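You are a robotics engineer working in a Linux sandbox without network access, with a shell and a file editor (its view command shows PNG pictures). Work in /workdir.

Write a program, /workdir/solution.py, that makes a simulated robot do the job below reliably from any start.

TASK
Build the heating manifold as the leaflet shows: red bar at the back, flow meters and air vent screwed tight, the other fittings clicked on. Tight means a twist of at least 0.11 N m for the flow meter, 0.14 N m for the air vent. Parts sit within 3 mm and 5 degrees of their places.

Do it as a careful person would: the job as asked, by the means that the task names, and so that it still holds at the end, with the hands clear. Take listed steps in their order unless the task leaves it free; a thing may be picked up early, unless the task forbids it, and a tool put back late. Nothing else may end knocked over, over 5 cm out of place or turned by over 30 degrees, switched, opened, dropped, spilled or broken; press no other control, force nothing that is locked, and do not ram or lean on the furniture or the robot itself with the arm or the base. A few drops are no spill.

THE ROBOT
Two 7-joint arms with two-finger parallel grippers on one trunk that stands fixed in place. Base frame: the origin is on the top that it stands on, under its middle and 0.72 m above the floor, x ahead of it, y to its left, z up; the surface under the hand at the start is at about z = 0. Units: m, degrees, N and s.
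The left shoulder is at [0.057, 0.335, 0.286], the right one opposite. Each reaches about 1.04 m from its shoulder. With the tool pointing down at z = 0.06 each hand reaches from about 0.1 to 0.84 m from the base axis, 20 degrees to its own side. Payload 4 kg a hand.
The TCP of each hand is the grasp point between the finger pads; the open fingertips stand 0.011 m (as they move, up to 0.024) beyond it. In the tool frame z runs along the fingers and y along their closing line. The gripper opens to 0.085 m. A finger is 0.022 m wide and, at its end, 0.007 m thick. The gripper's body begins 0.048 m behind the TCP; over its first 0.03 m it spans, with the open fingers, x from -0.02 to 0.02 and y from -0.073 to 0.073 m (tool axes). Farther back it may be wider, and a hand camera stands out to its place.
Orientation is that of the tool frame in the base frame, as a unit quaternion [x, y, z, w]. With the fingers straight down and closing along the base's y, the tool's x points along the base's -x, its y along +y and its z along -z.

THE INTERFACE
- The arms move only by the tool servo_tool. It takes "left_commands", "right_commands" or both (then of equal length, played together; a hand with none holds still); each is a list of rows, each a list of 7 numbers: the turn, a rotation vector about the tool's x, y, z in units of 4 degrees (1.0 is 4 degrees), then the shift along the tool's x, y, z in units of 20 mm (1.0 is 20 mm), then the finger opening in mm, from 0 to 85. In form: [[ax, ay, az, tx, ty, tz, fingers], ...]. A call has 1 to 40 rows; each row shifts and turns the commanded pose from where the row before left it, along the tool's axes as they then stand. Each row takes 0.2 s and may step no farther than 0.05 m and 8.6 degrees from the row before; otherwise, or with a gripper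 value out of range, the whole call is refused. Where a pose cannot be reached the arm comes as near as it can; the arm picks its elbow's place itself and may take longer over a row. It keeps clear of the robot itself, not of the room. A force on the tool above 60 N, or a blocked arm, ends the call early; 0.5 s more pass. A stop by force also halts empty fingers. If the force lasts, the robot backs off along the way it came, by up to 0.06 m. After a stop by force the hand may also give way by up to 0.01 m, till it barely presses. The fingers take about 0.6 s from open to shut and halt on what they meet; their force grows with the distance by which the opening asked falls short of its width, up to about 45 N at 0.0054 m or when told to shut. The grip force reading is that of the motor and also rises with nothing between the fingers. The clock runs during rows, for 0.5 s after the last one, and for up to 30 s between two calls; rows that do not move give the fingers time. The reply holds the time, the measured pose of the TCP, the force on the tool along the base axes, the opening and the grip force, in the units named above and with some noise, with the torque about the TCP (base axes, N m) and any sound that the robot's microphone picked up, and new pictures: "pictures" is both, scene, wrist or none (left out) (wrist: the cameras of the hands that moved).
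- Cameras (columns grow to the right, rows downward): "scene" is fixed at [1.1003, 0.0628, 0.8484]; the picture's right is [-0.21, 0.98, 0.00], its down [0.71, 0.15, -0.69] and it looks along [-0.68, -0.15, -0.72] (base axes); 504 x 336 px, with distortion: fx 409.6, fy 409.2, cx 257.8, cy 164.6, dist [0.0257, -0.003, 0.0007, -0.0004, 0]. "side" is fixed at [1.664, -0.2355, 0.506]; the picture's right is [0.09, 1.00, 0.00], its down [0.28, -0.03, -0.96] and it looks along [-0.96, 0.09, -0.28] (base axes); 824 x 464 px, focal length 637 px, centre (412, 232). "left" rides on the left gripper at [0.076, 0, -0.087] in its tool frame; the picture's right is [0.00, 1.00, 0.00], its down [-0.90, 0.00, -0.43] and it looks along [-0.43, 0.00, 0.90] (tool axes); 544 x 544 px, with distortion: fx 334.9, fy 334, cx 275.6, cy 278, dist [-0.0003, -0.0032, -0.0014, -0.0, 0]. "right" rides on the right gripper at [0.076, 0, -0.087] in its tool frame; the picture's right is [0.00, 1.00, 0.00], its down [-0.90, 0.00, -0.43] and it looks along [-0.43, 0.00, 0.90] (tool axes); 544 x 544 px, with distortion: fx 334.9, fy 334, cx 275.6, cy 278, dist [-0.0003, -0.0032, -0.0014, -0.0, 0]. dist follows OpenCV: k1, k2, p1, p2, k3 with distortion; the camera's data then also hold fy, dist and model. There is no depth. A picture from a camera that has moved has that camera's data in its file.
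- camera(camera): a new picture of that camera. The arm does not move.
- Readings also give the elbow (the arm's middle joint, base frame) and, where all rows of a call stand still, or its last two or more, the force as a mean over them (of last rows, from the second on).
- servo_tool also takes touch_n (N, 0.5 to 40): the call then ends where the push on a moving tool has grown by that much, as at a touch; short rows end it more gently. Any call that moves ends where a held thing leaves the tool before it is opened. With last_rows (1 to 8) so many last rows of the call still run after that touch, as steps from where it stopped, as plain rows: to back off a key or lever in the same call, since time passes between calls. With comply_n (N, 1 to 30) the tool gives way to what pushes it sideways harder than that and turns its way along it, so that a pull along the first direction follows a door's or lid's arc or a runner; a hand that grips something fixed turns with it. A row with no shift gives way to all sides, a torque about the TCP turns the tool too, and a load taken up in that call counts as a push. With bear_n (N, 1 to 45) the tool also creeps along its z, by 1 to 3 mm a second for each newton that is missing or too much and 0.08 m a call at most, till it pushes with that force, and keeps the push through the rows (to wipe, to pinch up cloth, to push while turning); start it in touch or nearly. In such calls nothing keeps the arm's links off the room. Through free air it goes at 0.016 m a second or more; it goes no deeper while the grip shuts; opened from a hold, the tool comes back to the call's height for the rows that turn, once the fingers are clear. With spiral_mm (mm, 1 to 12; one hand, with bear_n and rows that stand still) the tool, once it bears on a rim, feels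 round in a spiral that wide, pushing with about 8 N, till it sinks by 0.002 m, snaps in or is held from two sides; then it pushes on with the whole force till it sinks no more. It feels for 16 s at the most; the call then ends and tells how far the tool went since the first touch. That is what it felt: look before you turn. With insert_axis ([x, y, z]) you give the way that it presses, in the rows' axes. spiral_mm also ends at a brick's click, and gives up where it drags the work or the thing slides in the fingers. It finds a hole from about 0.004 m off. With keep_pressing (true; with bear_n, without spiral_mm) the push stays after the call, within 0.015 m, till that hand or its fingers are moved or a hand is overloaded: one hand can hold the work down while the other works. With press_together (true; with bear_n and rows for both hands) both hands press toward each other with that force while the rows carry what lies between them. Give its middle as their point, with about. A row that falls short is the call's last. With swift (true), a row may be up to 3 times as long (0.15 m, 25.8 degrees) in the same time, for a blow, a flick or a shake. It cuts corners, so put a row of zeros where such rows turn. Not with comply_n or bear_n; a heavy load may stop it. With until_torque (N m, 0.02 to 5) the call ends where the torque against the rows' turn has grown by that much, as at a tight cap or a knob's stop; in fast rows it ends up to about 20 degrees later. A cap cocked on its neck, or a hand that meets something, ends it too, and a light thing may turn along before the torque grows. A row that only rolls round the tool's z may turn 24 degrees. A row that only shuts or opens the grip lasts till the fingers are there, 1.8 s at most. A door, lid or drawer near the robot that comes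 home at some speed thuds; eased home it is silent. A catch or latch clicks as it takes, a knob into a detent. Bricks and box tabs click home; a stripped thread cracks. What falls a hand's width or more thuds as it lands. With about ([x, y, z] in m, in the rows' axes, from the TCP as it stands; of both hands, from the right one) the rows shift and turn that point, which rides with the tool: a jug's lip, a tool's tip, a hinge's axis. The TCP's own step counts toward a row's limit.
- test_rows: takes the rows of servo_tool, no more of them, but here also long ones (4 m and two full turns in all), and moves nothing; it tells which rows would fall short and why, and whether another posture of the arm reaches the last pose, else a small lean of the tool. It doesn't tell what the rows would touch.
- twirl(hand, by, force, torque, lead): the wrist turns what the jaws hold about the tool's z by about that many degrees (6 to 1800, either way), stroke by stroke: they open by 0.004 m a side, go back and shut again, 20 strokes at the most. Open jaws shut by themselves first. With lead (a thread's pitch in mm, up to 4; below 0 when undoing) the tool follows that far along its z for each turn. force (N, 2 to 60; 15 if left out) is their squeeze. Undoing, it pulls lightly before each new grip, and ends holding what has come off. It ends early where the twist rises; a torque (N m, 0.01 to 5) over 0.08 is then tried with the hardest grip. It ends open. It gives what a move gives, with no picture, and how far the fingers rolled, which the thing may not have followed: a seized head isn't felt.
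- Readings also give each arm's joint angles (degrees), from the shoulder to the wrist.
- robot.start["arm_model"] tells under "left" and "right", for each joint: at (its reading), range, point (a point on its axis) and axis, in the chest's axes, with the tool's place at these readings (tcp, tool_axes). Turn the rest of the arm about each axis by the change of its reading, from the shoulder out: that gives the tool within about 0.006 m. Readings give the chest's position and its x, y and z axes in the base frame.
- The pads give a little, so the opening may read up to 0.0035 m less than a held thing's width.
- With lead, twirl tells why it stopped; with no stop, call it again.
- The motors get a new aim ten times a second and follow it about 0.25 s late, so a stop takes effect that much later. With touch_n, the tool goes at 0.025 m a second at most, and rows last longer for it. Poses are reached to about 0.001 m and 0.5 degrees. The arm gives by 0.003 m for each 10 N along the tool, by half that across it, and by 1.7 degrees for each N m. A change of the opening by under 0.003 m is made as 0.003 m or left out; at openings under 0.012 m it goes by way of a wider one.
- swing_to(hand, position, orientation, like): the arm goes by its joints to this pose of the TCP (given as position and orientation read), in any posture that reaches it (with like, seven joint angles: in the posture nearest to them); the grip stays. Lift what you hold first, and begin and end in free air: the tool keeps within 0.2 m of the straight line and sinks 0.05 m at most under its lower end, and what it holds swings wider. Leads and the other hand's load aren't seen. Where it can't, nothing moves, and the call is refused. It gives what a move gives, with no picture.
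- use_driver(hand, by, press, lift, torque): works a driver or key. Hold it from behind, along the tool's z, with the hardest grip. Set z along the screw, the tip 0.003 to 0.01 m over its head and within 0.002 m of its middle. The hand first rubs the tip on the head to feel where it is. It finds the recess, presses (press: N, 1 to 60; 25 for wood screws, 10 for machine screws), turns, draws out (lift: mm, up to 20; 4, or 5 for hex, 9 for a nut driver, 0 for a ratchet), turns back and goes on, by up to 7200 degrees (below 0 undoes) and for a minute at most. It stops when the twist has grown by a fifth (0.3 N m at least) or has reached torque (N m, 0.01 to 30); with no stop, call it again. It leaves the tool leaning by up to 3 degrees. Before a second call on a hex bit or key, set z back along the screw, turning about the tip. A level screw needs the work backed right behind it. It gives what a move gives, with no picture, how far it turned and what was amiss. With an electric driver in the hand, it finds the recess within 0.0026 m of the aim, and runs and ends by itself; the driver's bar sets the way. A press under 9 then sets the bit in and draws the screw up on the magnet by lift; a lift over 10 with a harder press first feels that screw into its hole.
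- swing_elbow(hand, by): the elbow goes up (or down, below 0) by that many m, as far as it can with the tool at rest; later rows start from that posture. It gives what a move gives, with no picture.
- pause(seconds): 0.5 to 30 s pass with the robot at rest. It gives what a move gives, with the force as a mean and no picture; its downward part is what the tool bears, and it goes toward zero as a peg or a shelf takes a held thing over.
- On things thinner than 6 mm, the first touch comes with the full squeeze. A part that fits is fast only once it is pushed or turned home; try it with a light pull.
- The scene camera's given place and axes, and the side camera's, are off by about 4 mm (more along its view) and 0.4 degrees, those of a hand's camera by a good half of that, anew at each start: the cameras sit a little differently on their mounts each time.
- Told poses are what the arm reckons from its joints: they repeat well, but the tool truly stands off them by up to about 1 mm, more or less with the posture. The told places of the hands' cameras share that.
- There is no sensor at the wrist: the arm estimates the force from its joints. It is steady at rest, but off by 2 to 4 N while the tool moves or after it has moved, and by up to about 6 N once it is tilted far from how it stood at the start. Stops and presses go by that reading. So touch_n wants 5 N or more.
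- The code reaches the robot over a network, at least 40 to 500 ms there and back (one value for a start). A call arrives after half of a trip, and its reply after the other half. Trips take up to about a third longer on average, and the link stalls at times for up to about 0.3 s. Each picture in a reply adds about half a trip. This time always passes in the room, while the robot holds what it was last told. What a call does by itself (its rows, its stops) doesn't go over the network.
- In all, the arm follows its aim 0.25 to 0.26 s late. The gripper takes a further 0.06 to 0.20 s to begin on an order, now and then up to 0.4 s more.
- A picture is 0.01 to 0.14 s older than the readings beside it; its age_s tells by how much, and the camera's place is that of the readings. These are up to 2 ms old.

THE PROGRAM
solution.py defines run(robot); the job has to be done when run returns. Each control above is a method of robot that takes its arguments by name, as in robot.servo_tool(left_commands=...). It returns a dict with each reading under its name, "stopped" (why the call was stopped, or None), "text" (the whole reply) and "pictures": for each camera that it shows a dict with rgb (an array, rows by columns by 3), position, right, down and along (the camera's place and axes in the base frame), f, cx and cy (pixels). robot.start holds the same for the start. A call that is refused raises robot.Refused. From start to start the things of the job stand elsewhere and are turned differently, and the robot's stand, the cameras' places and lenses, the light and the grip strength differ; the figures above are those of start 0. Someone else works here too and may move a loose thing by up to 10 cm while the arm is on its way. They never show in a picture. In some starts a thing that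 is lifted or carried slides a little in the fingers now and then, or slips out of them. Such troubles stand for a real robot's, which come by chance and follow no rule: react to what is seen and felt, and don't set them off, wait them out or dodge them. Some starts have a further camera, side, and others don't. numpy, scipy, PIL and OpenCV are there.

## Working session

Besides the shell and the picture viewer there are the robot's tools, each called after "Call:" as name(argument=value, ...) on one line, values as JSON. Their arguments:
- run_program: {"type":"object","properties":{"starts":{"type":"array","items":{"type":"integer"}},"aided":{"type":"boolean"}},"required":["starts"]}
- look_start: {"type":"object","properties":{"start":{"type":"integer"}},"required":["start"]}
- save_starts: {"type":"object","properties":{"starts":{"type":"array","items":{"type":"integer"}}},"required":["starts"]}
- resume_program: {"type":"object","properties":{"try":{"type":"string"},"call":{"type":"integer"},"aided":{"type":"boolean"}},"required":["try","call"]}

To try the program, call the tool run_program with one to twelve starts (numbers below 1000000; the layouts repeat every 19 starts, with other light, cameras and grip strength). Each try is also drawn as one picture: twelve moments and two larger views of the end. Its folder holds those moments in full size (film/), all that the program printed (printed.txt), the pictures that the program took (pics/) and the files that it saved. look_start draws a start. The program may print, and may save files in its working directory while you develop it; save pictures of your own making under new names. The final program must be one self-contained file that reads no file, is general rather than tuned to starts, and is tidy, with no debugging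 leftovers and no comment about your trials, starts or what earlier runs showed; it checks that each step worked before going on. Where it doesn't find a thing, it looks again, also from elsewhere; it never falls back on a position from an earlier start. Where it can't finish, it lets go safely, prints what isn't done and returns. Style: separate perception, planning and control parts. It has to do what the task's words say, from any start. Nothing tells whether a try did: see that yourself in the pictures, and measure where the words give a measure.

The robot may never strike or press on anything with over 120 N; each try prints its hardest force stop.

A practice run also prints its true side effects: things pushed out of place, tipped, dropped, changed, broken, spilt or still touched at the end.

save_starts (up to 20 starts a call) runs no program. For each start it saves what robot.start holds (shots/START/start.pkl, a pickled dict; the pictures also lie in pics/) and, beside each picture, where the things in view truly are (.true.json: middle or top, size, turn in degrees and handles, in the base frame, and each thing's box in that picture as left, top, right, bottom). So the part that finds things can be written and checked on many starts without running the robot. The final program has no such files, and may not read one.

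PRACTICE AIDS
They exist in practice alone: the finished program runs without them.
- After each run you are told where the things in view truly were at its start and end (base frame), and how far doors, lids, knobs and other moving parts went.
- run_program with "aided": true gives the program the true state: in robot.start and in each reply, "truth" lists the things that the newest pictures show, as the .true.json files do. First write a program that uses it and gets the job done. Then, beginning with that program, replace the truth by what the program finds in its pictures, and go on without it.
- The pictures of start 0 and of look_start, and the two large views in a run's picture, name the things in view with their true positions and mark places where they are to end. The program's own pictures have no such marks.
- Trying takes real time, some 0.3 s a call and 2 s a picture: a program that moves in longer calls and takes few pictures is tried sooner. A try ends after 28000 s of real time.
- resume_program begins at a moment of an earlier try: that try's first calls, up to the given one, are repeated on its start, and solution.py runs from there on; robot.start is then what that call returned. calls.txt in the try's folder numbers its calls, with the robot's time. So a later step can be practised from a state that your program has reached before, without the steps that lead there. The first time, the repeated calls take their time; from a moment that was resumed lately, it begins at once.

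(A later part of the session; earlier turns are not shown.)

```bash
cd /workdir && cat src/30_planning.py src/40_control.py
```

```text
# ======================================================================================
# Planning: which arm takes which part, with what grasp, and along which way
# ======================================================================================

DOWN = turn(y=180)          # the tool pointing straight down, closing along y
HIGH = 385.0                # a height of the TCP that clears the leaflet
ROLL_LIMIT = 160.0          # how far the last joint may be planned to turn
LEAN_LIMIT = 65.0           # how far the tool may be planned to lean
FINGER_ROOM = 16.0          # how much wider than a part the fingers open


class Mishap(Exception):
    """A step did not work as planned."""


@dataclass(eq=False)
class Part:
    kind: Kind
    pose: np.ndarray
    seat: Seat = None       # set once it is fitted

    @property
    def body(self):
        return self.kind.shape, self.pose

    @property
    def stands(self):
        return tilt(self.pose) < 10

    @property
    def grip(self):
        return self.kind.grip if self.stands else self.kind.fallen_grip


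class Bench:
    """What is known of the parts: where they are, and which are fitted."""

    def __init__(self, plate_pose):
        self.plate = Part(PLATE, plate_pose)
        self.parts = [self.plate]
        self.frame = shift(*plate_pose[:2, 3]) @ turn(z=bearing(plate_pose[:, 0]))
        self.board = Area(self.frame, BOARD_X, BOARD_Y)
        self.lost_at = plate_pose     # where the last part to go missing was last seen

    def bodies(self, without=()):
        return [part.body for part in self.parts if part not in without]

    def host(self, seat):
        return next(part for part in self.parts if part.kind is seat.host)

    def target(self, seat):
        return self.host(seat).pose @ shift(*seat.place)

    def loose(self, kind):
        return [part for part in self.parts if part.kind is kind and not part.seat]

    def open_seats(self):
        return [seat for seat in SEATS if all(part.seat is not seat for part in self.parts)]

    def missing(self, kind):
        return sum(seat.kind is kind for seat in self.open_seats()) - len(self.loose(kind))

    def manifold(self):
        return [part for part in self.parts if part.seat or part is self.plate]

    def with_fittings(self, host):
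        return [host] + [part for part in self.parts
                         if part.seat and part.seat.host is host.kind and part.kind.fastening != "rest"]

    def note(self, kind, fits):
        """Takes the first of these finds for the missing parts of a kind."""
        for fit in fits:
            if self.missing(kind) and is_new(kind.shape, fit.pose, self.bodies()):
                self.parts.append(Part(kind, fit.pose))

    def forget(self, part):
        self.parts.remove(part)
        self.lost_at = part.pose

    def look_again(self, parts, views, reach, may_turn=False):
        """Locates parts that move as one; tells whether they were seen."""
        into = inverse(parts[0].pose)
        shape = Shape(*[solid.moved(into @ part.pose) for part in parts for solid in part.kind.shape.solids])
        pose = locate(shape, parts[0].pose, views, self.bodies(without=parts), reach, may_turn)
        for part in parts if pose is not None else ():
            part.pose = pose @ into @ part.pose
        return pose is not None

    def look_at_host(self, host, views):
        """Locates the manifold as a whole and then, as a bar has some play on the plate, the host itself."""
        if not (self.look_again(self.manifold(), views, reach=5, may_turn=len(views) > 1)
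                or self.look_again(self.manifold(), views, reach=20, may_turn=True)):
            raise Mishap("the manifold is not where it was")
        self.look_again(self.with_fittings(host), views, reach=1)


class Reach:
    """What one arm can reach, from the lengths of its links."""

    def __init__(self, start, side):
        model = start["arm_model"][side]
        points = np.array([*model["point"], model["tcp"]]) @ np.array(start["chest axes"]) + start["chest position"]
        self.shoulder, elbow, wrist, tcp = 1000 * points[[1, 3, 5, 7]]
        self.longest = np.linalg.norm(elbow - self.shoulder) + np.linalg.norm(wrist - elbow)
        self.hand_length = np.linalg.norm(tcp - wrist)
        self.roll_sign = np.sign(np.dot(model["axis"][6], model["tool_axes"][2]))

    def to_wrist(self, tool):
        return tool[:3, 3] - self.hand_length * tool[:3, 2] - self.shoulder

    def margin(self, tool):
        """How far the wrist stays from being stretched out or folded in."""
        wrist = self.to_wrist(tool)
        return min(self.longest - np.linalg.norm(wrist), np.linalg.norm(wrist[:2]) - 270)

    def strain(self, tool):
        return max(0.0, 70 - self.margin(tool)) ** 2 / 100

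    def nearest(self, tool):
        """This pose, moved level toward or away from the shoulder till it is in easy reach."""
        outward = unit(self.to_wrist(tool) * (1, 1, 0))
        moves = (shift(*outward * step) @ tool for step in sorted(range(-500, 500, 10), key=abs))
        return next((pose for pose in moves if self.margin(pose) > 25), tool)

    def twist(self, tool):
        """An angle that the last joint follows while the tool points more or less down."""
        return bearing(self.to_wrist(tool)) - bearing(tool[:, 1])


class Terrain:
    """A map of heights over the board. The room beyond the board counts as taken up to the
    leaflet's top, and everything is widened by a margin."""
    CELL, CORNER, SIZE = 2.0, np.array([-700.0, -460.0]), (330, 660)

    def __init__(self, bench, without, floor, margin):
        self.into = inverse(bench.frame)
        self.heights = np.full(self.SIZE, HIGH - 60, np.float32)
        free = np.array([(BOARD_X[0] - 170, BOARD_Y[0] - 170), (BOARD_X[1] + 170, BOARD_Y[1] + 75)])
        cv2.rectangle(self.heights, *self.cells(free).tolist(), floor, -1)
        solids = [apply(self.into @ pose, solid.corners)
                  for shape, pose in bench.bodies(without) for solid in shape.solids]
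        for corners in sorted([BOARD.corners, *solids], key=lambda corners: corners[:, 2].max()):
            cv2.fillConvexPoly(self.heights, cv2.convexHull(self.cells(corners)), max(floor, corners[:, 2].max()))
        width = 2 * int(margin / self.CELL) + 1
        self.heights = cv2.dilate(self.heights, cv2.getStructuringElement(cv2.MORPH_ELLIPSE, (width, width)))

    def cells(self, points):
        return np.round((points[:, :2] - self.CORNER) / self.CELL).astype(np.int32)

    def room(self, tool, points):
        """How far these points of the tool frame stay above everything."""
        points = apply(self.into @ tool, points)
        column, row = np.clip(self.cells(points), 0, np.array(self.SIZE[::-1]) - 1).T
        return (points[:, 2] - self.heights[row, column]).min()


def hand_points(opening):
    return hand_shape(round(opening)).edges[::2, 0]


def straight_way(start, goal, spin):
    """Poses along the line from start to goal, turning by the spin about the vertical."""
    lean = rotation_between(start, turn(z=-spin) @ goal)
    count = int(max(np.linalg.norm((goal - start)[:2, 3]) / 20, abs(spin) / 7, np.linalg.norm(lean) / 4)) + 1
    poses = []
    for share in np.linspace(0, 1, count + 1):
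        pose = turn(z=share * spin) @ start @ turn(*share * lean)
        pose[:3, 3] = (start + share * (goal - start))[:3, 3]
        poses.append(pose)
    return poses


def route(start, goal, spin, points, terrain):
    """Poses that lead up from the start and over to a place above the goal, with the given
    points of the hand and its load clear of the terrain."""
    poses = straight_way(start, goal, spin)
    needed = np.array([pose[2, 3] + max(0.0, 12 - terrain.room(pose, points)) for pose in poses])
    heights = np.minimum(np.maximum.accumulate(needed), np.maximum.accumulate(needed[::-1])[::-1])
    heights = maximum_filter1d(heights, 3)
    rise = [at_height(start, z) for z in np.arange(heights[0], start[2, 3] + 3, -15)[::-1]]
    return rise + [at_height(pose, z) for pose, z in zip(poses, heights)]


def grasp_of(grip, yaw=0, lean=0, deepest=np.inf):
    """The pose of the tool in the frame of a part, with the fingertips at most so far beyond the grip's middle."""
    slant = np.radians(min(abs(lean), 60))
    depth = min(deepest, (grip.middle[2] - grip.lowest - 10 * np.sin(slant)) / np.cos(slant))
    return shift(*grip.middle) @ turn(z=grip.yaw + yaw) @ DOWN @ turn(y=lean) @ shift(z=depth - fingertip_reach(grip.width))


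def grasps(part):
    """The ways to hold a part, each with what it costs to hold it so shallowly."""
    if part.stands:
        ways = product(range(0, 360, 180 if part.kind.period else 45), (0, 12, -12, 20, -20, 28, -28, 36, -36))
        return [(grasp_of(part.grip, yaw, lean), 0) for yaw, lean in ways]
    ways = product((0, 180), range(-180, 180, 6), (11, 8, 5, 2, -1))
    return [(grasp_of(part.grip, yaw, lean, depth), 5 * (11 - depth)) for yaw, lean, depth in ways]


def resting_poses(part, spots):
    """Ways to set a fallen part down on these spots: upright or, if it is on its head, first on its side."""
    hinge = turn(z=part.grip.yaw)[:3, 1]
    for spot, yaw, tip in product(spots, range(0, 360, 30), (0,) if tilt(part.pose) < 112 else (90, -90)):
        pose = turn(z=yaw) @ turn(*tip * hinge)
        yield shift(*spot) @ shift(z=-apply(pose, part.kind.shape.corners)[:, 2].min()) @ pose


@dataclass
class Plan:
    arm: "Arm"
    part: Part
    grasp: np.ndarray       # the tool in the part's frame, as last seen
    host: Part
    place: np.ndarray       # the part in its host's frame, as it is to end
    cost: float
    tries: int = 0          # how often the part has been brought to its place in this grasp

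    def __post_init__(self):
        self.origin, self.grip, self.planned_grasp = self.part.pose, self.part.grip, self.grasp
        self.for_fallen = not self.part.stands

    @property
    def target(self):
        return self.host.pose @ self.place

    @property
    def aim(self):
        """The pose of the tool with the part in its place."""
        return self.target @ self.grasp

    @property
    def held_pose(self):
        return self.arm.pose @ inverse(self.grasp)

    @property
    def height(self):
        """How far the part is above its place: reckoned at the pads, as it may have swung between them."""
        return (apply(self.held_pose, self.grip.middle) - apply(self.target, self.grip.middle))[2]


def rank_parts(parts, targets, arms):
    """The parts in the order in which they suit the first target, with the others still to fill."""
    def strain(part, target):
        return min(sum(arm.reach.strain(shift(*pose[:3, 3]) @ shift(z=90) @ DOWN) for pose in (part.pose, target))
                   for arm in arms) + distance(part.pose, target) / 200
    costs = np.array([[strain(part, target) for part in parts] for target in targets[:len(parts)]])
    best = linear_sum_assignment(costs)[1][0]
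    return [parts[i] for i in sorted(range(len(parts)), key=lambda i: (i != best, costs[0, i]))]


def effort(arm, tool):
    """How awkward this pose is for the arm; infinite where it cannot get there."""
    above, lean, roll = shift(z=70) @ tool, tilt(tool @ DOWN), abs(arm.roll_at(tool))
    if lean > LEAN_LIMIT or roll > ROLL_LIMIT or arm.reach.margin(above) < 8:
        return np.inf
    return arm.reach.strain(above) + 2 * lean + max(0.0, lean - 40) ** 2 / 8 + roll / 20


def plans(part, host, places, arms, terrain):
    """The ways to bring a part to one of these places on its host, the easiest first."""
    points = hand_points(part.grip.width + FINGER_ROOM)

    def is_clear(tool):
        return terrain.room(tool, points) > 1 and terrain.room(tool, points[points[:, 2] < -60]) > 12

    options = []
    for arm, (grasp, shallowness) in product(arms, grasps(part)):
        start = effort(arm, part.pose @ grasp) + shallowness + 12 * arm.parked
        for place in places if start < np.inf and is_clear(part.pose @ grasp) else ():
            askew = 40 * abs((place @ grasp)[0, 1]) + 30 * (place[0, 0] < 0.99)
            options.append(Plan(arm, part, grasp, host, place, start + askew + effort(arm, host.pose @ place @ grasp)))
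    return (plan for plan in sorted(options, key=lambda plan: plan.cost) if plan.cost < np.inf and is_clear(plan.aim))


# ======================================================================================
# Control: moving one arm, and what it feels, hears and sees
# ======================================================================================

class Arm:
    STIFFNESS = 3.3         # N for each mm that the aim lies beyond the tool
    MAX_ROWS = 40

    def __init__(self, robot, side):
        self.robot, self.side = robot, side
        self.reach = Reach(robot.start, side)
        self.lever = None       # where the TCP lies in the frame of the hand's camera
        self.mount = None       # the correction of that camera's place, once it is measured
        self.parked = False
        self.snapped = False    # whether a snap was heard since this was last reset
        self._read(robot.start)
        self.opening = min(self.gap, 85.0)

    def _read(self, reply):
        self.reply = reply
        self.pose = pose_of(1000 * np.array(reply[f"{self.side}_position"]),
                            Rotation.from_quat(reply[f"{self.side}_orientation"]).as_matrix())
        self.gap = 1000 * reply[f"{self.side}_finger_gap"]
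        self.load = reply[f"{self.side}_contact_force"][2]
        self.roll = self.reach.roll_sign * reply[f"{self.side}_joint angles"][6]
        self.snapped |= any("heard" in line and "snap" in line for line in reply["text"].splitlines())

    def _call(self, control, **arguments):
        """Gives the reason why the call ended early, if it did."""
        try:
            self._read(control(**arguments))
        except self.robot.Refused as refusal:
            raise Mishap(f"the {self.side} arm refused: {refusal}") from refusal
        return self.reply["stopped"]

    def _servo(self, rows, **options):
        return self._call(self.robot.servo_tool, **{f"{self.side}_commands": rows}, **options)

    def _rows(self, poses, step, angle=8.0):
        rows, last = [], self.pose
        for pose in poses:
            rotation = rotation_between(last, pose)
            count = int(max(distance(last, pose) / step, np.linalg.norm(rotation) / angle)) + 1
            for k in range(count):
                axes = (last @ turn(*rotation * k / count))[:3, :3]
                rows.append([*rotation / count / 4, *(pose - last)[:3, 3] @ axes / count / 20, self.opening])
            last = pose
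        return np.array(rows).tolist()

    def _still(self, count):
        return [[0.0] * 6 + [float(self.opening)]] * count

    def holds(self, width):
        return self.opening == 0 and abs(self.gap - width) < 3.5

    def roll_at(self, tool):
        """About where the last joint would stand with the tool there."""
        return wrap(self.roll + self.reach.twist(tool) - self.reach.twist(self.pose))

    def spin(self, start, goal):
        """The turn about the vertical from start to goal that keeps the last joint within its range."""
        swing = wrap(bearing(self.reach.to_wrist(goal)) - bearing(self.reach.to_wrist(start)))
        return swing - (self.roll_at(goal) - self.roll_at(start))

    def can_visit(self, stops):
        """Asks the robot whether the joints allow a tour of these poses."""
        poses = [self.pose]
        for stop in stops:
            poses += straight_way(poses[-1], stop, self.spin(poses[-1], stop))[4::4] + [stop]
        try:
            reply = self.robot.test_rows(**{f"{self.side}_commands": self._rows(poses[1:], step=200, angle=45)})
        except self.robot.Refused:
            return False
        return "every row is in reach" in reply["text"]

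    def follow(self, poses, step=35.0):
        """Moves through these poses in free air."""
        for path in (poses, poses[-1:]):
            rows = self._rows(path, step) + self._still(2)
            for first in range(0, len(rows), self.MAX_ROWS):
                if self._servo(rows[first:first + self.MAX_ROWS]):
                    raise Mishap(f"the {self.side} arm was stopped: {self.reply['stopped']}")
            if coincide(self.pose, poses[-1], 5.0, 2.0):
                return
        raise Mishap(f"the {self.side} arm fell short of its aim")

    def lower(self, goal, step=5.0, touch=7.0):
        """Lines up over the goal and goes straight down to it; tells whether it met something."""
        above = at_height(goal, max(self.pose[2, 3] - 1.5, goal[2, 3]))
        length = distance(self.pose, above) + distance(above, goal)
        rows = self._rows([above, above, goal], max(step, length / 30))
        return bool(self._servo(rows + self._still(1), touch_n=touch))

    def lift(self, height):
        """Lifts what the fingers hold; tells whether it came free."""
        return not self._servo(self._rows([shift(z=height) @ self.pose], step=5), touch_n=15)

    def nudge(self, x=0.0, y=0.0, z=0.0, step=1.0):
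        """Shifts the aim slowly, whatever the tool may be pressing on."""
        return self._servo(self._rows([shift(x, y, z) @ self.pose], step) + self._still(2))

    def press(self, force, lowest):
        """Pushes down harder and harder till something snaps in. Gives up at this force, or where
        the tool has sunk to the lowest height."""
        for _ in range(12):
            if self.snapped or self.load > force - 1.5 or self.pose[2, 3] < lowest:
                break
            if self.nudge(z=-np.clip(force - self.load, 4, 11) / self.STIFFNESS):
                break
        self.ease()

    def ease(self):
        """Takes nearly all of the push off."""
        for _ in range(3):
            if self.load > 7:
                self.nudge(z=self.load / self.STIFFNESS, step=4.0)

    def feel_in(self, force):
        """Feels round in a spiral for the hole under the held part, and pushes it in."""
        self._servo(self._still(2), bear_n=force, spiral_mm=4, insert_axis=(-self.pose[2, :3]).tolist())
        self.ease()

    def set_fingers(self, opening):
        if opening != self.opening:
            self.opening = float(opening)
            self._servo(self._still(1))

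    def twirl(self, by, torque):
        """Screws what is between the fingers in or out; gives how far they rolled and whether it is tight."""
        self._call(self.robot.twirl, hand=self.side, by=by, force=45, torque=torque, lead=THREAD_PITCH * np.sign(by))
        self.opening = min(self.gap, 85.0)
        return self.reply.get("fingers rolled", 0.0), "torque asked for" in self.reply["text"]

    def face_forward(self):
        """Where the first joint stands turned away from the hand, changes to the posture in which it faces it."""
        angles, facing = self.reply[f"{self.side}_joint angles"], -bearing(self.reach.to_wrist(self.pose))
        if abs(angles[0] - facing) > 100:
            self._call(self.robot.swing_to, hand=self.side, position=self.reply[f"{self.side}_position"],
                       orientation=self.reply[f"{self.side}_orientation"], like=[facing, 15, 0, 76, 0, 90, angles[6]])

    def raise_elbow(self):
        self._call(self.robot.swing_elbow, hand=self.side, by=0.3)

    def look(self):
        """A view from the hand's camera, whose place is reckoned from the TCP so that the two agree."""
        self._servo(self._still(1), pictures="wrist")
        picture = self.reply["pictures"][self.side]
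        told = camera_pose(picture)
        if self.lever is None:
            self.lever = apply(inverse(told), self.pose[:3, 3])
        told[:3, 3] = self.pose[:3, 3] - told[:3, :3] @ self.lever
        mount = np.eye(4) if self.mount is None else self.mount
        return View(picture, told, mount, [(hand_shape(round(self.gap)), self.pose)])
```

```bash
cd /workdir && cat src/50_job.py
```

```text
# ======================================================================================
# The job
# ======================================================================================

class Job:
    ATTEMPTS = 8

    def __init__(self, robot):
        self.robot = robot
        self.arms = [Arm(robot, side) for side in ("left", "right")]
        self.bench = None
        self.plan = None        # for the part that is being worked on
        self.held = False       # whether that part is in the fingers
        self.bad_picks = []     # pairs of arm and pose of the tool that did not get hold of a part

    # ---- getting about -------------------------------------------------------------

    def fly(self, arm, goal):
        """Goes to a pose by way of the free air above everything."""
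        start, end = (at_height(pose, max(HIGH, pose[2, 3])) for pose in (arm.pose, goal))
        arm.parked = False
        arm.follow([start])
        arm.face_forward()
        arm.follow([*straight_way(start, end, arm.spin(start, end)), goal])

    def travel(self, arm, goal):
        """Goes to a place above the goal, no higher than the things on the way call for."""
        points, load = hand_points(arm.gap if self.held else arm.opening), []
        if self.held:
            load = [self.plan.part]
            points = np.r_[points, apply(inverse(self.plan.grasp), self.plan.part.kind.shape.corners)]
        terrain = Terrain(self.bench, load, floor=BOARD_TOP + METER.shape.height + 2, margin=16)
        arm.follow(route(arm.pose, goal, arm.spin(arm.pose, goal), points, terrain))

    @staticmethod
    def pointing_down(arm, position, roll):
        """The pose at this position with the tool down and the last joint at this angle."""
        pose = shift(*position) @ DOWN
        return shift(*position) @ turn(z=arm.roll_at(pose) - roll) @ DOWN

    def over_board(self, arm, x, y, z):
        """The pose nearest to this place of the board, closing across the bars."""
        poses = [arm.reach.nearest(self.bench.frame @ shift(x, y, z) @ turn(z=yaw) @ DOWN) for yaw in (0, 180)]
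        return min(poses, key=lambda pose: abs(arm.roll_at(pose)))

    def doorway(self, arm):
        """Where an arm comes down over the board and goes up from it."""
        def awkwardness(x):
            return abs(np.linalg.norm((apply(self.bench.frame, (x, -90, 0)) - arm.reach.shoulder)[:2]) - 470)
        return self.over_board(arm, min(range(-350, 300, 25), key=awkwardness), -90, 260)

    def park(self, arm):
        if arm.parked:
            return
        if self.bench:
            self.travel(arm, self.doorway(arm))
        shoulder = arm.reach.shoulder
        position = shoulder[0] + 320, shoulder[1] + 270 * np.sign(shoulder[1]), HIGH
        self.fly(arm, self.pointing_down(arm, position, np.clip(arm.roll, -90, 90)))
        arm.parked = True

    def use(self, arm):
        """Makes this the working arm, with the other out of the way."""
        for other in self.arms:
            if other is not arm:
                self.park(other)
        if arm.parked:
            self.fly(arm, self.doorway(arm))
        if arm.mount is None:
            self.calibrate(arm)

    # ---- looking -------------------------------------------------------------------

    def overviews(self):
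        """Views of the whole table: from the fixed cameras, then from the hands."""
        for camera in ("scene", "side"):
            if camera in self.robot.start["pictures"]:
                picture = self.robot.camera(camera=camera)["pictures"][camera]
                yield View(picture, camera_pose(picture))
        for arm in self.arms:
            for x, y in product((550, 330), (300, 100, -100)):
                pose = self.pointing_down(arm, (x, y * np.sign(arm.reach.shoulder[1]), HIGH), 0)
                self.fly(arm, arm.reach.nearest(pose))
                yield arm.look()
            self.park(arm)

    def find_plate(self):
        for arm in self.arms:
            self.park(arm)
        for view in self.overviews():
            for fit in detect(PLATE, [view], Area(np.eye(4), (0, 1000), (-750, 750)), BOARD_TOP):
                self.bench = Bench(fit.pose)
                return
        raise Mishap("the plate is nowhere to be seen")

    def calibrate(self, arm):
        spot = min((apply(self.bench.frame, (x, -50, 240)) for x in range(-130, 120, 20)),
                   key=lambda spot: arm.reach.strain(shift(*spot) @ DOWN))
        views = []
        for drop, rolls in ((0, (-120, -40, 40, 120)), (100, (120, 40, -40, -120))):
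            for roll in rolls:
                self.travel(arm, self.pointing_down(arm, spot - (0, 0, drop), roll))
                views.append(arm.look())
        arm.mount, self.bench.plate.pose = calibrate(PLATE.shape, self.bench.plate.pose, views)
        if arm.mount is None:
            raise Mishap(f"the {arm.side} camera could not be checked against the plate")

    def views_from(self, places, height):
        """Views from above these places of the board, each by the arm that gets there best."""
        def taker(place):
            pose = self.bench.frame @ shift(*place, height) @ DOWN
            return min(self.arms, key=lambda arm: arm.reach.strain(pose) + 12 * arm.parked)
        views = []
        for arm, place in sorted(zip(map(taker, places), places), key=lambda pair: (pair[0].parked, pair[0].side)):
            self.use(arm)
            self.travel(arm, self.over_board(arm, *place, height))
            arm.set_fingers(85)
            views.append(arm.look())
        return views

    def views_along(self, plan):
        """Two views from above the seat, some way apart along the bars."""
        arm, views = plan.arm, []
        tool = at_height(plan.target @ plan.planned_grasp, 160)
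        arm.set_fingers(85)
        for along in (-90, 70):
            self.travel(arm, arm.reach.nearest(shift(*along * plan.host.pose[:3, 0]) @ tool))
            views.append(arm.look())
        return views

    def survey(self):
        bench, views = self.bench, self.views_from([(x, -75) for x in (-340, -130, 80, 290)], 260)
        for kind in dict.fromkeys(seat.kind for seat in SEATS):
            bench.note(kind, detect(kind, views, bench.board, BOARD_TOP + kind.raised, bench.bodies()))

    def search(self, kind):
        """Looks for missing parts of a kind: round where one was last seen, then all over the board
        and the table beside it. Gives the views that it took."""
        bench, views = self.bench, []
        x, y, _ = apply(inverse(bench.frame), bench.lost_at[:3, 3])
        near = [(np.clip(x, -400, 320) + along, np.clip(y, -190, 30)) for along in (-70, 0, 70)]
        everywhere = list(product(range(-400, 350, 120), (-170, 0)))
        area = Area(bench.frame, np.add(BOARD_X, (-120, 120)), np.add(BOARD_Y, (-60, 80)))
        for places, least in ((near, 0.58), (everywhere, SURE)):
            views += self.views_from(places, 230)
            bench.note(kind, [fit for fit in detect_astray(kind, views, area, bench.bodies()) if fit.support >= least])
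            if not bench.missing(kind):
                return views
        raise Mishap(f"the {kind.name} is nowhere to be seen")

    def look_at_part(self, plan, reach):
        may_turn = plan.part.kind.period or plan.for_fallen
        if not self.bench.look_again([plan.part], [plan.arm.look()], reach, may_turn):
            raise Mishap(f"the {plan.part.kind.name} is not where it was")

    @staticmethod
    def check_grasp(plan, view):
        """Makes sure that the part is still in the hand and notes how it sits; gives how far it has slid."""
        arm, part, expected = plan.arm, plan.part, plan.held_pose
        if not arm.holds(plan.grip.width):
            raise Mishap(f"the {part.kind.name} is not in the fingers")
        part.pose = locate_held(part.kind.shape, expected, plan.grip, view, arm.pose)
        plan.grasp = inverse(part.pose) @ arm.pose
        return distance(expected, part.pose)

    # ---- handling a part -----------------------------------------------------------

    def choose(self, parts, host, places):
        """The easiest plan that brings one of these parts to one of these places and has not failed before."""
        for part in parts:
            terrain = Terrain(self.bench, [part], floor=0, margin=2)
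            untried = (plan for plan in plans(part, host, places, self.arms, terrain) if not any(
                arm is plan.arm and coincide(tool, part.pose @ plan.grasp, 6, 10) for arm, tool in self.bad_picks))
            for plan in islice(untried, 100):
                if part.stands or self.joints_allow(plan):
                    return plan
        self.bad_picks.clear()
        raise Mishap(f"the {parts[0].kind.name} cannot be reached")

    def joints_allow(self, plan):
        start, up = plan.part.pose @ plan.grasp, shift(z=110)
        if not plan.arm.can_visit([up @ start, start]):
            self.bad_picks.append((plan.arm, start))
            return False
        return plan.arm.can_visit([up @ start, start, up @ start, up @ plan.aim, plan.aim])

    def pick(self, plan):
        arm, part, name = plan.arm, plan.part, plan.part.kind.name
        self.use(arm)
        self.plan = plan
        self.bad_picks.append((arm, part.pose @ plan.grasp))
        arm.set_fingers(plan.grip.width + FINGER_ROOM)
        self.travel(arm, part.pose @ plan.grasp)
        self.look_at_part(plan, reach=12)
        if arm.lower(part.pose @ plan.grasp):
            if distance(arm.pose, part.pose @ plan.grasp) > 6:
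                raise Mishap(f"the fingers met something beside the {name}")
            arm.nudge(z=1.5 + max(arm.load, 0) / arm.STIFFNESS)
        else:
            self.look_at_part(plan, reach=4)
            error = (part.pose @ plan.grasp - arm.pose)[:3, 3]
            if np.linalg.norm(error) > 0.8:
                arm.nudge(*error)
        arm.set_fingers(0)
        if not arm.holds(plan.grip.width):
            raise Mishap(f"the fingers missed the {name}")
        plan.origin = part.pose = locate_gripped(part.kind, part.pose, arm.look())
        plan.grasp = inverse(part.pose) @ arm.pose
        if not arm.lift(15) and arm.holds(plan.grip.width):
            arm.lower(plan.origin @ plan.grasp)
            raise Mishap(f"the {name} does not come free")
        self.bad_picks.pop()
        self.held = True
        if not arm.holds(plan.grip.width):
            raise Mishap(f"the {name} has slipped out of the fingers")

    def carry(self, plan, show_host=False):
        """Brings the held part to just above its place. To show the host, it first stops short of it."""
        arm = plan.arm
        plan.tries += 1
        self.travel(arm, shift(*-40 * show_host * unit(plan.aim[:3, 0] * (1, 1, 0))) @ plan.aim)
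        view = arm.look()
        self.check_grasp(plan, view)
        if show_host:
            self.bench.look_at_host(plan.host, [view])
        self.travel(arm, plan.aim)
        for _ in range(4):
            if arm.lower(shift(z=plan.part.kind.entry + 6) @ plan.aim):
                raise Mishap(f"the {plan.part.kind.name} met something above its place")
            if self.check_grasp(plan, arm.look()) < 1:
                return

    @staticmethod
    def insert(plan, touch):
        """Lowers the held part till it bears; gives how far it then stands above its place."""
        plan.arm.lower(shift(z=-4) @ plan.aim, step=2, touch=touch)
        return plan.height

    def let_go(self, plan):
        plan.arm.ease()
        if self.held:
            plan.part.pose, self.held = plan.held_pose, False
            plan.arm.set_fingers(plan.grip.width + 12)

    def put_down(self, plan):
        """Leaves the held part loose at its place, where it then has to be found anew."""
        self.carry(plan)
        self.insert(plan, touch=7)
        self.let_go(plan)
        self.back_off()

    def put_back(self, plan):
        """Leaves the held part where it came from or, if the arm cannot get there, where it is."""
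        plan.host, plan.place = self.bench.plate, inverse(self.bench.plate.pose) @ plan.origin
        try:
            self.put_down(plan)
        except Mishap:
            plan.arm.lower(at_height(plan.arm.pose, fingertip_reach(0)))
            self.let_go(plan)
            self.back_off()

    def stand_up(self, part, seat, views):
        """Takes a fallen part with the hand leaning one way and sets it down with it leaning the other:
        a bar in its saddles, any other part on a bare spot of the board."""
        bench, places = self.bench, [shift(*seat.place)]
        if part.kind.fastening != "rest":
            spots = bare_spots(views, bench.board, bench.bodies())
            places = [inverse(bench.plate.pose) @ pose for pose in resting_poses(part, spots)]
        self.pick(self.choose([part], bench.plate, places))
        self.put_down(self.plan)

    def back_off(self):
        """Lifts the hand clear. A part that was being worked on and is not in the fingers has to be found anew."""
        plan = self.plan
        if self.held:
            plan.part.pose, self.held = plan.held_pose, plan.arm.holds(plan.grip.width)
        if plan and not self.held:
            self.bench.forget(plan.part)
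            self.plan = None
        for arm in self.arms:
            if arm.pose[2, 3] < 200:
                arm.ease()
                if not self.held:
                    arm.set_fingers(min(85, arm.gap + 12))
                arm.follow([shift(z=40) @ arm.pose], step=10)
            if not arm.parked:
                arm.raise_elbow()

    # ---- fastening a part ----------------------------------------------------------

    def lay_in(self, plan):
        if self.insert(plan, touch=9) > 3.5:
            plan.arm.feel_in(15)
        if plan.height > 3.5:
            raise Mishap(f"the {plan.part.kind.name} did not go down into its saddles")

    def press_in_fingers(self, plan):
        plan.arm.press(46, lowest=plan.arm.pose[2, 3] - plan.height - 3)
        if not plan.arm.snapped:
            self.check_grasp(plan, plan.arm.look())

    def press_on_top(self, plan):
        """For a part that is in its socket but takes more force than the pads can pass on."""
        arm, kind = plan.arm, plan.part.kind
        top = apply(plan.target, (0, 0, kind.shape.height + plan.height))
        tool = pose_of(top, (plan.target @ plan.planned_grasp)[:3, :3]) @ shift(z=-fingertip_reach(0))
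        self.let_go(plan)
        arm.follow([at_height(arm.pose, tool[2, 3] + 10), shift(z=10) @ tool])
        arm.set_fingers(0)
        arm.lower(shift(z=-12) @ tool, step=2)
        arm.press(54, lowest=arm.pose[2, 3] - kind.entry)

    def click_on(self, plan):
        arm, kind = plan.arm, plan.part.kind
        in_socket = min(kind.travel + 3, kind.entry - 3)
        arm.snapped = False
        if self.insert(plan, touch=7) < kind.travel + 4:
            self.press_in_fingers(plan)
        if not arm.snapped and plan.height > in_socket:
            arm.feel_in(20)
            self.press_in_fingers(plan)
        if not arm.snapped and plan.height <= in_socket:
            self.press_on_top(plan)
        if not arm.snapped:
            raise Mishap(f"the {kind.name} did not click")

    def square_up(self, plan):
        """Where the tool leans on a part that stands in its socket, opens it and sets it along the part."""
        arm = plan.arm
        if tilt(arm.pose @ DOWN) > 2.5:
            yaw = bearing((inverse(plan.target) @ arm.pose)[:, 1]) - 90
            upright = shift(z=plan.height) @ plan.target @ grasp_of(plan.grip, yaw)
            self.let_go(plan)
            arm.follow([upright], step=5)

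    def screw_in(self, plan):
        arm, kind = plan.arm, plan.part.kind
        if self.insert(plan, touch=6) > kind.travel + 3:
            arm.feel_in(10)
        if plan.height > kind.travel + 3:
            raise Mishap(f"the {kind.name} did not enter its socket")
        self.square_up(plan)
        plan.part.pose, self.held = plan.target, False
        full, turned, tight = 360 * kind.travel / THREAD_PITCH, 0.0, False
        for _ in range(4):
            if not tight:
                rolled, tight = arm.twirl(1500, kind.torque)
                turned += abs(rolled)
        if not tight:
            raise Mishap(f"the {kind.name} did not come tight")
        if turned < 0.65 * full:
            arm.twirl(-turned - 90, 2 * kind.torque)
            raise Mishap(f"the {kind.name} jammed on its thread")

    def sits_in_place(self, plan, views):
        part, rests = plan.part, plan.part.kind.fastening == "rest"
        self.bench.look_at_host(plan.host, views)
        part.pose = plan.target
        if not (self.bench.look_again([part], views, reach=4, may_turn=rests)
                and coincide(part.pose, plan.target, 2.8, 2.0)):
            return False
        part.pose = part.pose if rests else plan.target
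        return True

    def inspect(self, plan):
        arm, part, fastening = plan.arm, plan.part, plan.part.kind.fastening
        part.pose = plan.target
        self.travel(arm, shift(z=30) @ plan.target @ plan.planned_grasp)
        arm.set_fingers(plan.grip.width + 12)
        if fastening == "screw":
            arm.raise_elbow()
        seen = fastening != "rest" and self.sits_in_place(plan, [arm.look()])
        if not (seen or self.sits_in_place(plan, self.views_along(plan))):
            raise Mishap(f"the {part.kind.name} does not sit in its place")

    # ---- the steps of the leaflet --------------------------------------------------

    def gather(self, seat):
        """Sees to it that all loose parts of the seat's kind are found and stand upright."""
        kind = seat.kind
        for part in self.bench.loose(kind):
            if not part.stands:
                self.bench.forget(part)
        for _ in range(4):
            views = self.search(kind) if self.bench.missing(kind) else []
            fallen = [part for part in self.bench.loose(kind) if not part.stands]
            if not fallen:
                return
            self.stand_up(fallen[0], seat, views)
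        raise Mishap(f"the {kind.name} keeps falling over")

    def fetch(self, seat):
        bench, kind = self.bench, seat.kind
        self.gather(seat)
        targets = [bench.target(other) for other in bench.open_seats() if other.kind is kind]
        places = [shift(*seat.place) @ turn(z=yaw) for yaw in range(0, 360, kind.period or 45)]
        plan = self.choose(rank_parts(bench.loose(kind), targets, self.arms), bench.host(seat), places)
        if kind.fastening == "rest":
            self.use(plan.arm)
            bench.look_at_host(plan.host, self.views_along(plan))
        self.pick(plan)

    def fit(self, seat):
        fastening = seat.kind.fastening
        if self.held and (self.plan.for_fallen or self.plan.tries >= 2):
            self.put_back(self.plan)
        if not self.held:
            self.fetch(seat)
        plan = self.plan
        self.carry(plan, show_host=fastening != "rest")
        {"rest": self.lay_in, "click": self.click_on, "screw": self.screw_in}[fastening](plan)
        self.let_go(plan)
        self.inspect(plan)
        plan.part.seat, self.plan = seat, None

    def persist(self, step, *arguments):
        """Takes a step, and again after backing off where it goes wrong."""
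        for attempt in range(self.ATTEMPTS):
            try:
                if attempt:
                    self.back_off()
                return step(*arguments)
            except Mishap as mishap:
                print(f"Trouble: {mishap}.")
        raise Mishap(f"{self.ATTEMPTS} attempts at one step have failed")

    def build(self):
        self.persist(self.find_plate)
        self.persist(self.survey)
        for seat in SEATS:
            self.persist(self.fit, seat)

    def withdraw(self):
        """Leaves nothing in the fingers, and the hands clear."""
        if self.held:
            self.put_back(self.plan)
        for arm in self.arms:
            self.park(arm)


def run(robot):
    job = Job(robot)
    try:
        job.build()
    except Mishap as mishap:
        print(f"Stopped: {mishap}.")
        for seat in job.bench.open_seats() if job.bench else SEATS:
            print(f"Not fitted: the {seat}.")
    try:
        job.persist(job.withdraw)
    except Mishap:
        print("The hands could not be taken clear.")
```

```bash
cd /workdir && cat dev/debug.py dev/f.sh dev/resume.py dev/run.py dev/x_drop.py dev/x_dropbar.py; cat build.sh
```

```text
# ---------------- dev instrumentation ----------------
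import time as _time, traceback as _tb, pickle as _pickle
np.set_printoptions(precision=1, suppress=True, linewidth=200)
_J = [None]; _looks = []
_print0 = print
def print(*a):
    with open('log.txt', 'a') as f: _print0(*a, file=f)
def _F():
    j = _J[0]
    return np.eye(4) if j is None or j.bench is None else j.bench.frame
def _b(p): return inverse(_F()) @ p
def _f(p):
    q = _b(p); s = 1 if q[2, 2] > 0 else -1
    return f"({q[0,3]:.1f},{q[1,3]:.1f},{q[2,3]:.1f}|{wrap(bearing(q[:,1])-90):.1f}|{np.degrees(np.arcsin(q[0,2]))*s:.1f},{np.degrees(np.arcsin(q[1,2]))*s:.1f})"
def _now():
    j = _J[0]
    return max(a.reply['time'] for a in j.arms) if j else 0
_KINDS = {s.kind.name: s.kind for s in SEATS}; _KINDS['plate'] = PLATE
def _truth(kind, pose):
    j = _J[0]; rep = max((a.reply for a in j.arms), key=lambda r: r['time'])
    t = rep.get('truth')
    if not t: return ''
    t = [x for x in t if x['name'] == kind.name]
    if not t: return ''
    c = apply(pose, (-32.2, 0, 20) if 'bar' in kind.name and kind is not CLAMP else (0, 0, kind.shape.height / 2))
    x = min(t, key=lambda x: np.linalg.norm(1000 * np.array(x['centre']) - c))
    return f" err{(c - 1000*np.array(x['centre'])) @ _F()[:3,:3]} tilt {tilt(pose):.0f}/{x['tilt']}"
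_servo0 = Arm._servo
def _extra(rep):
    return ' | '.join(x for x in rep['text'].split('\n') if x and not x.startswith(('left_', 'right_', 'time', 'chest', 'left joints', 'right joints', 'pictures'))).replace("the commanded pose now lies on the row's line, as far along as the tool got", '').replace('the force on the tool changed by as much as was asked', 'TOUCH')
def _show(a, tag):
    if 'pictures' in tag: _looks.append(dict(t=a.reply['time'], side=a.side, pose=a.pose, gap=a.gap, truth=a.reply.get('truth')))
    l = a.reply; R = _F()[:3, :3]
    print(f"    {a.side[0]} t{l['time']:.0f} {tag} {_f(a.pose)} F{np.array(l[a.side+'_contact_force'])@R} g{a.gap:.1f} q{np.round(l[a.side+'_joint angles']).astype(int)} {_extra(l)}")
def _servo(self, rows, **kw):
    r = _servo0(self, rows, **kw); _show(self, f"{len(rows)}r " + ','.join(kw)); return r
Arm._servo = _servo
_tw0 = Arm.twirl
def _tw(self, *a, **k):
    r = _tw0(self, *a, **k); _show(self, f'twirl {r}'); return r
Arm.twirl = _tw
_cv0 = Arm.can_visit
def _cv(self, stops):
    r = _cv0(self, stops)
    if not r: print('  CANNOT', self.side, len(stops), _f(stops[-1]))
    return r
Arm.can_visit = _cv
_align0 = align
_lastfit = [None]; _fits = []
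def align(*a, **k):
    f = _align0(*a, **k); _lastfit[0] = f; _fits.append(f); del _fits[:-5]; return f
_la0 = Bench.look_again
def _la(self, parts, views, *a, **k):
    p0 = parts[0].pose; r = _la0(self, parts, views, *a, **k); f = _lastfit[0]
    print(f"  LOC {parts[0].kind.name}+{len(parts)-1} {_f(f.pose)} d{(_b(f.pose)-_b(p0))[:3,3]} s{f.support:.2f}{_truth(parts[0].kind, f.pose)}"); return r
Bench.look_again = _la
_lh0 = locate_held
def locate_held(shape, pose, grip, view, tool):
    del _fits[:]; kind = next(k for k in _KINDS.values() if k.shape is shape)
    p = _lh0(shape, pose, grip, view, tool); slid = distance(p, pose) > 1
    print(f"  HELD {kind.name} {'SLID' if slid else ''} {_f(p)} d{(p-pose)[:3,3]@tool[:3,:3]} rot{rotation_between(pose,p)@(pose[:3,:3].T@tool[:3,:3])}{_truth(kind, p)} s", *[f"{f.support:.2f}" for f in _fits]); return p
_lg0 = locate_gripped
def locate_gripped(kind, pose, view):
    p = _lg0(kind, pose, view); print(f"  GRIP {kind.name} {_f(p)} d{(_b(p)-_b(pose))[:3,3]} s{_lastfit[0].support:.2f}{_truth(kind, p)}"); return p
_det0 = detect
def detect(kind, *a, **k):
    t = _time.process_time(); r = _det0(kind, *a, **k); print(f"  DET {kind.name} {_time.process_time()-t:.1f}s", *[_f(p.pose) + f"{p.support:.2f}" for p in r]); return r
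_da0 = detect_astray
def detect_astray(kind, *a, **k):
    t = _time.process_time(); r = _da0(kind, *a, **k); print(f"  ASTRAY {kind.name} {_time.process_time()-t:.1f}s", *[_f(p.pose) + f"{p.support:.2f}/{p.evidence:.0f} t{tilt(p.pose):.0f}{_truth(kind, p.pose)}" for p in r[:3]]); return r
_bs0 = bare_spots
def bare_spots(*a):
    r = _bs0(*a); print('  BARE', *[apply(inverse(_F()), p)[:2].round() for p in r]); return r
_cal0 = calibrate
def calibrate(*a, **k):
    r = _cal0(*a, **k); m = _lastfit[0].mount; print('  CAL', np.round(m[:3, 3], 2).tolist(), np.round(rotation_between(np.eye(4), m), 2).tolist(), _f(r[1]), f"s{_lastfit[0].support:.2f}"); return r
_fit0 = Job.fit
def _fit(self, seat):
    print(f"== {seat} t{_now():.1f} real {_time.time()-_T0:.0f}")
    b = self.bench
    if not self.held: _pickle.dump(dict(frame=b.frame.tolist(), lost=b.lost_at.tolist(), parts=[(p.kind.name, p.pose.tolist(), SEATS.index(p.seat) if p.seat else None) for p in b.parts],
        arms=[(None if a.mount is None else a.mount.tolist(), a.parked, a.opening, None if a.lever is None else a.lever.tolist()) for a in self.arms]), open(f'state_{_now():.1f}.pkl', 'wb'))
    return _fit0(self, seat)
Job.fit = _fit
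_ch0 = Job.choose
def _ch(self, *a):
    t = _time.process_time(); p = _ch0(self, *a); print(f"  PLAN {p.arm.side} part{_f(p.part.pose)} tool{_f(p.part.pose @ p.grasp)} aim{_f(p.aim)} cost {p.cost:.0f} {_time.process_time()-t:.1f}s"); return p
Job.choose = _ch
_mi0 = Mishap.__init__
def _mi(self, *a):
    print('!! MISHAP', *a, f't{_now():.0f}'); _mi0(self, *a)
Mishap.__init__ = _mi
_ji0 = Job.__init__
def _ji(self, robot):
    _ji0(self, robot); _J[0] = self
Job.__init__ = _ji
_run0 = run
_T0 = _time.time()
_STATE = None
def _assemble(self):
    for seat in self.bench.open_seats(): self.persist(self.fit, seat)
def _restore(self):
    b = self.bench = Bench(np.array(_STATE['frame']))
    b.parts = [Part(_KINDS[n], np.array(p), None if i is None else SEATS[i]) for n, p, i in _STATE['parts']]; b.plate = b.parts[0]
    b.lost_at = np.array(_STATE.get('lost', _STATE['frame']))
    for a, (m, parked, opening, lever) in zip(self.arms, _STATE['arms']):
        a.mount = None if m is None else np.array(m); a.parked = parked; a.opening = opening; a.lever = None if lever is None else np.array(lever)
def _build(self):
    if _STATE: _restore(self)
    else: self.persist(self.find_plate); self.persist(self.survey)
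    _assemble(self)
Job.build = _build
def run(robot):
    try: _run0(robot)
    except Exception: print(_tb.format_exc())
    j = _J[0]
    _pickle.dump(dict(looks=_looks, frame=_F(), arms={a.side: (a.lever, a.mount) for a in j.arms}), open('looks.pkl', 'wb'))
    _print0(f"END t{_now():.0f} real {_time.time()-_T0:.0f} cpu {_time.process_time():.0f} open {len(j.bench.open_seats())}")
f () 
{ 
    awk -v a=$2 -v b=$3 '{ if (match($0,/ t[0-9]+/)) t=substr($0,RSTART+2,RLENGTH-2)+0; if (t>=a && t<=b) print }' runs/$1/log.txt | sed 's/q\[[^]]*\]//; s/the commanded pose is now the measured one//' | cut -c1-${4:-190}
}
"""usage: resume.py RUNFOLDER TIME [extra.py] -> appends the state at that time to solution.py, prints the call number"""
import sys,glob,pickle,os
run='/workdir/runs/'+sys.argv[1]; t=float(sys.argv[2])
fs=glob.glob(run+'/**/state_*.pkl',recursive=True)
f=min(fs,key=lambda f:abs(float(os.path.basename(f)[6:-4])-t)); t=float(os.path.basename(f)[6:-4])
calls=[l.split() for l in open(run+'/calls.txt') if l[0].isdigit()]
c=min(calls,key=lambda c:abs(float(c[1])-t))
os.system('sh /workdir/build.sh')
open('/workdir/solution.py','a').write(f"\n_STATE = {pickle.load(open(f,'rb'))!r}\n"+''.join(open(x).read() for x in sys.argv[3:]))
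print(run.replace('/workdir/',''),'call',c,'state',t)
exec(open('/workdir/dev/pv.py').read())
KINDS={s.kind.name:s.kind for s in SEATS}; KINDS['plate']=PLATE
class Run:
    def __init__(s,name):
        s.dir=f'/workdir/runs/{name}'; d=pickle.load(open(s.dir+'/looks.pkl','rb')); s.looks=d['looks']; s.F=d['frame']; s.arms=d['arms']
        pics=[os.path.basename(p)[:-4] for p in glob.glob(s.dir+'/pics/*.png')]
        s.pics=sorted([p for p in pics if not p.startswith('000') and ('left' in p or 'right' in p)],key=lambda p:int(p.split('_')[0]))[-len(s.looks):]
    def view(s,i):
        l=s.looks[i]; p=loadpic(f'{s.dir}/pics/{s.pics[i]}.png'); lever,mount=s.arms[l['side']]
        told=camera_pose(p); told[:3,3]=l['pose'][:3,3]-told[:3,:3]@np.array(lever)
        v=View(p,told,np.eye(4) if mount is None else mount,[(hand_shape(round(l['gap'])),l['pose'])]); v.tool=l['pose']; v.truth=l['truth']; v.t=l['t']; v.gap=l['gap']; return v
    def at(s,t): return s.view(int(np.argmin([abs(l['t']-t) for l in s.looks])))
    def drops(s): return pickle.load(open(s.dir+'/drops.pkl','rb'))
def plain(v,s=1): return draw(v,[],s)
def crop(im,v,p,half=110,s=1):
    c=(v.project(np.array(p,float))[0]*s).astype(int); h=int(half*s)
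    im=cv2.copyMakeBorder(im,h,h,h,h,cv2.BORDER_CONSTANT); c=np.clip(c,0,np.array(im.shape[1::-1])-2*h)
    return im[c[1]:c[1]+2*h,c[0]:c[0]+2*h]

import random as _random
def _drops(self):
    rng = _random.Random(int(1e4 * abs(self.frame[0, 3])))
    for seat in SEATS[:2]: self.fit(seat)
    log = []
    for seat in SEATS[2:]:
        try:
            print('== DROP', seat)
            plan = self.choose(seat); arm = plan.arm
            self.use(arm); self.pick(plan)
            goal = self.aim(plan, seat)
            points = np.r_[hand_points(arm.gap), apply(inverse(plan.grasp), seat.kind.shape.corners)]
            way = route(arm.pose, goal, arm.spin(arm.pose, goal), points, self.terrain(plan.part))
            share = rng.choice([0, 0, rng.random(), rng.random(), rng.random()])
            top = next(i for i, p in enumerate(way) if np.linalg.norm((p - way[0])[:2, 3]) > 1)
            k = int(top + share * (len(way) - top - 1))
            if k > 6: arm.follow(way[:k - 5])
            rows = arm._rows(way[max(0, k - 5) if k > 6 else 0:k + 2], 35.0)
            arm.opening = min(85.0, seat.kind.width + 25)
            for r in rows[-3:]: r[6] = arm.opening
            arm._servo(rows + arm._still(8))
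            self.held = None; self.parts.remove(plan.part)
            arm.set_fingers(85)
            spot = arm.reach.nearest(shift(*arm.pose[:2, 3], 200) @ DOWN)[:3, 3]
            first = len(_looks)
            for roll in sorted((-120, 0, 120), reverse=arm.roll > 0):
                self.travel(arm, self.pointing_down(arm, spot, roll)); arm.look()
            log.append(dict(kind=seat.kind.name, first=first, spot=spot, share=share, origin=plan.part.pose, parts=[(p.kind.name, p.pose) for p in self.parts]))
        except Mishap as m:
            self.back_off(plan.arm)
            if plan.part in self.parts: self.parts.remove(plan.part)
        except Exception as e:
            print(_tb.format_exc())
    _pickle.dump(log, open('drops.pkl', 'wb'))
Job.assemble = _drops

import random as _random
def _drops(self):
    rng = _random.Random(int(1e4 * abs(self.frame[0, 3])))
    log = []
    for seat in SEATS[:2]:
        if seat is SEATS[0] and rng.random() < 0.4:
            self.fit(seat); continue
        try:
            plan = self.choose(seat); arm = plan.arm
            self.use(arm); self.pick(plan)
            goal = self.aim(plan, seat)
            points = np.r_[hand_points(arm.gap), apply(inverse(plan.grasp), seat.kind.shape.corners)]
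            way = route(arm.pose, goal, arm.spin(arm.pose, goal), points, self.terrain(plan.part))
            top = next(i for i, p in enumerate(way) if np.linalg.norm((p - way[0])[:2, 3]) > 1)
            k = top + rng.choice([0, 1, 2, 3, 4])
            rows = arm._rows(way[:k + 3], 35.0)
            arm.opening = 85.0
            for r in rows[-3:]: r[6] = arm.opening
            arm._servo(rows + arm._still(8))
            self.held = None; self.parts.remove(plan.part)
            spot = arm.reach.nearest(shift(*arm.pose[:2, 3], 240) @ DOWN)[:3, 3]
            first = len(_looks)
            for roll in sorted((-120, 0, 120), reverse=arm.roll > 0):
                self.travel(arm, self.pointing_down(arm, spot, roll)); arm.look()
            log.append(dict(kind=seat.kind.name, first=first, spot=spot, share=k - top, origin=plan.part.pose, parts=[(p.kind.name, p.pose) for p in self.parts]))
        except Exception as e:
            print(_tb.format_exc()); break
    _pickle.dump(log, open('drops.pkl', 'wb'))
Job.assemble = _drops
Job.survey = lambda self: [self.note_parts(k, v, 36) for v in [self.views_from([(-130, -75), (80, -75)])] for k in (FLOW_BAR, RETURN_BAR)]
cd /workdir; cat src/*.py > solution.py; [ "$1" = final ] || cat dev/debug.py >> solution.py; python -c "import solution" && wc -l solution.py
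```

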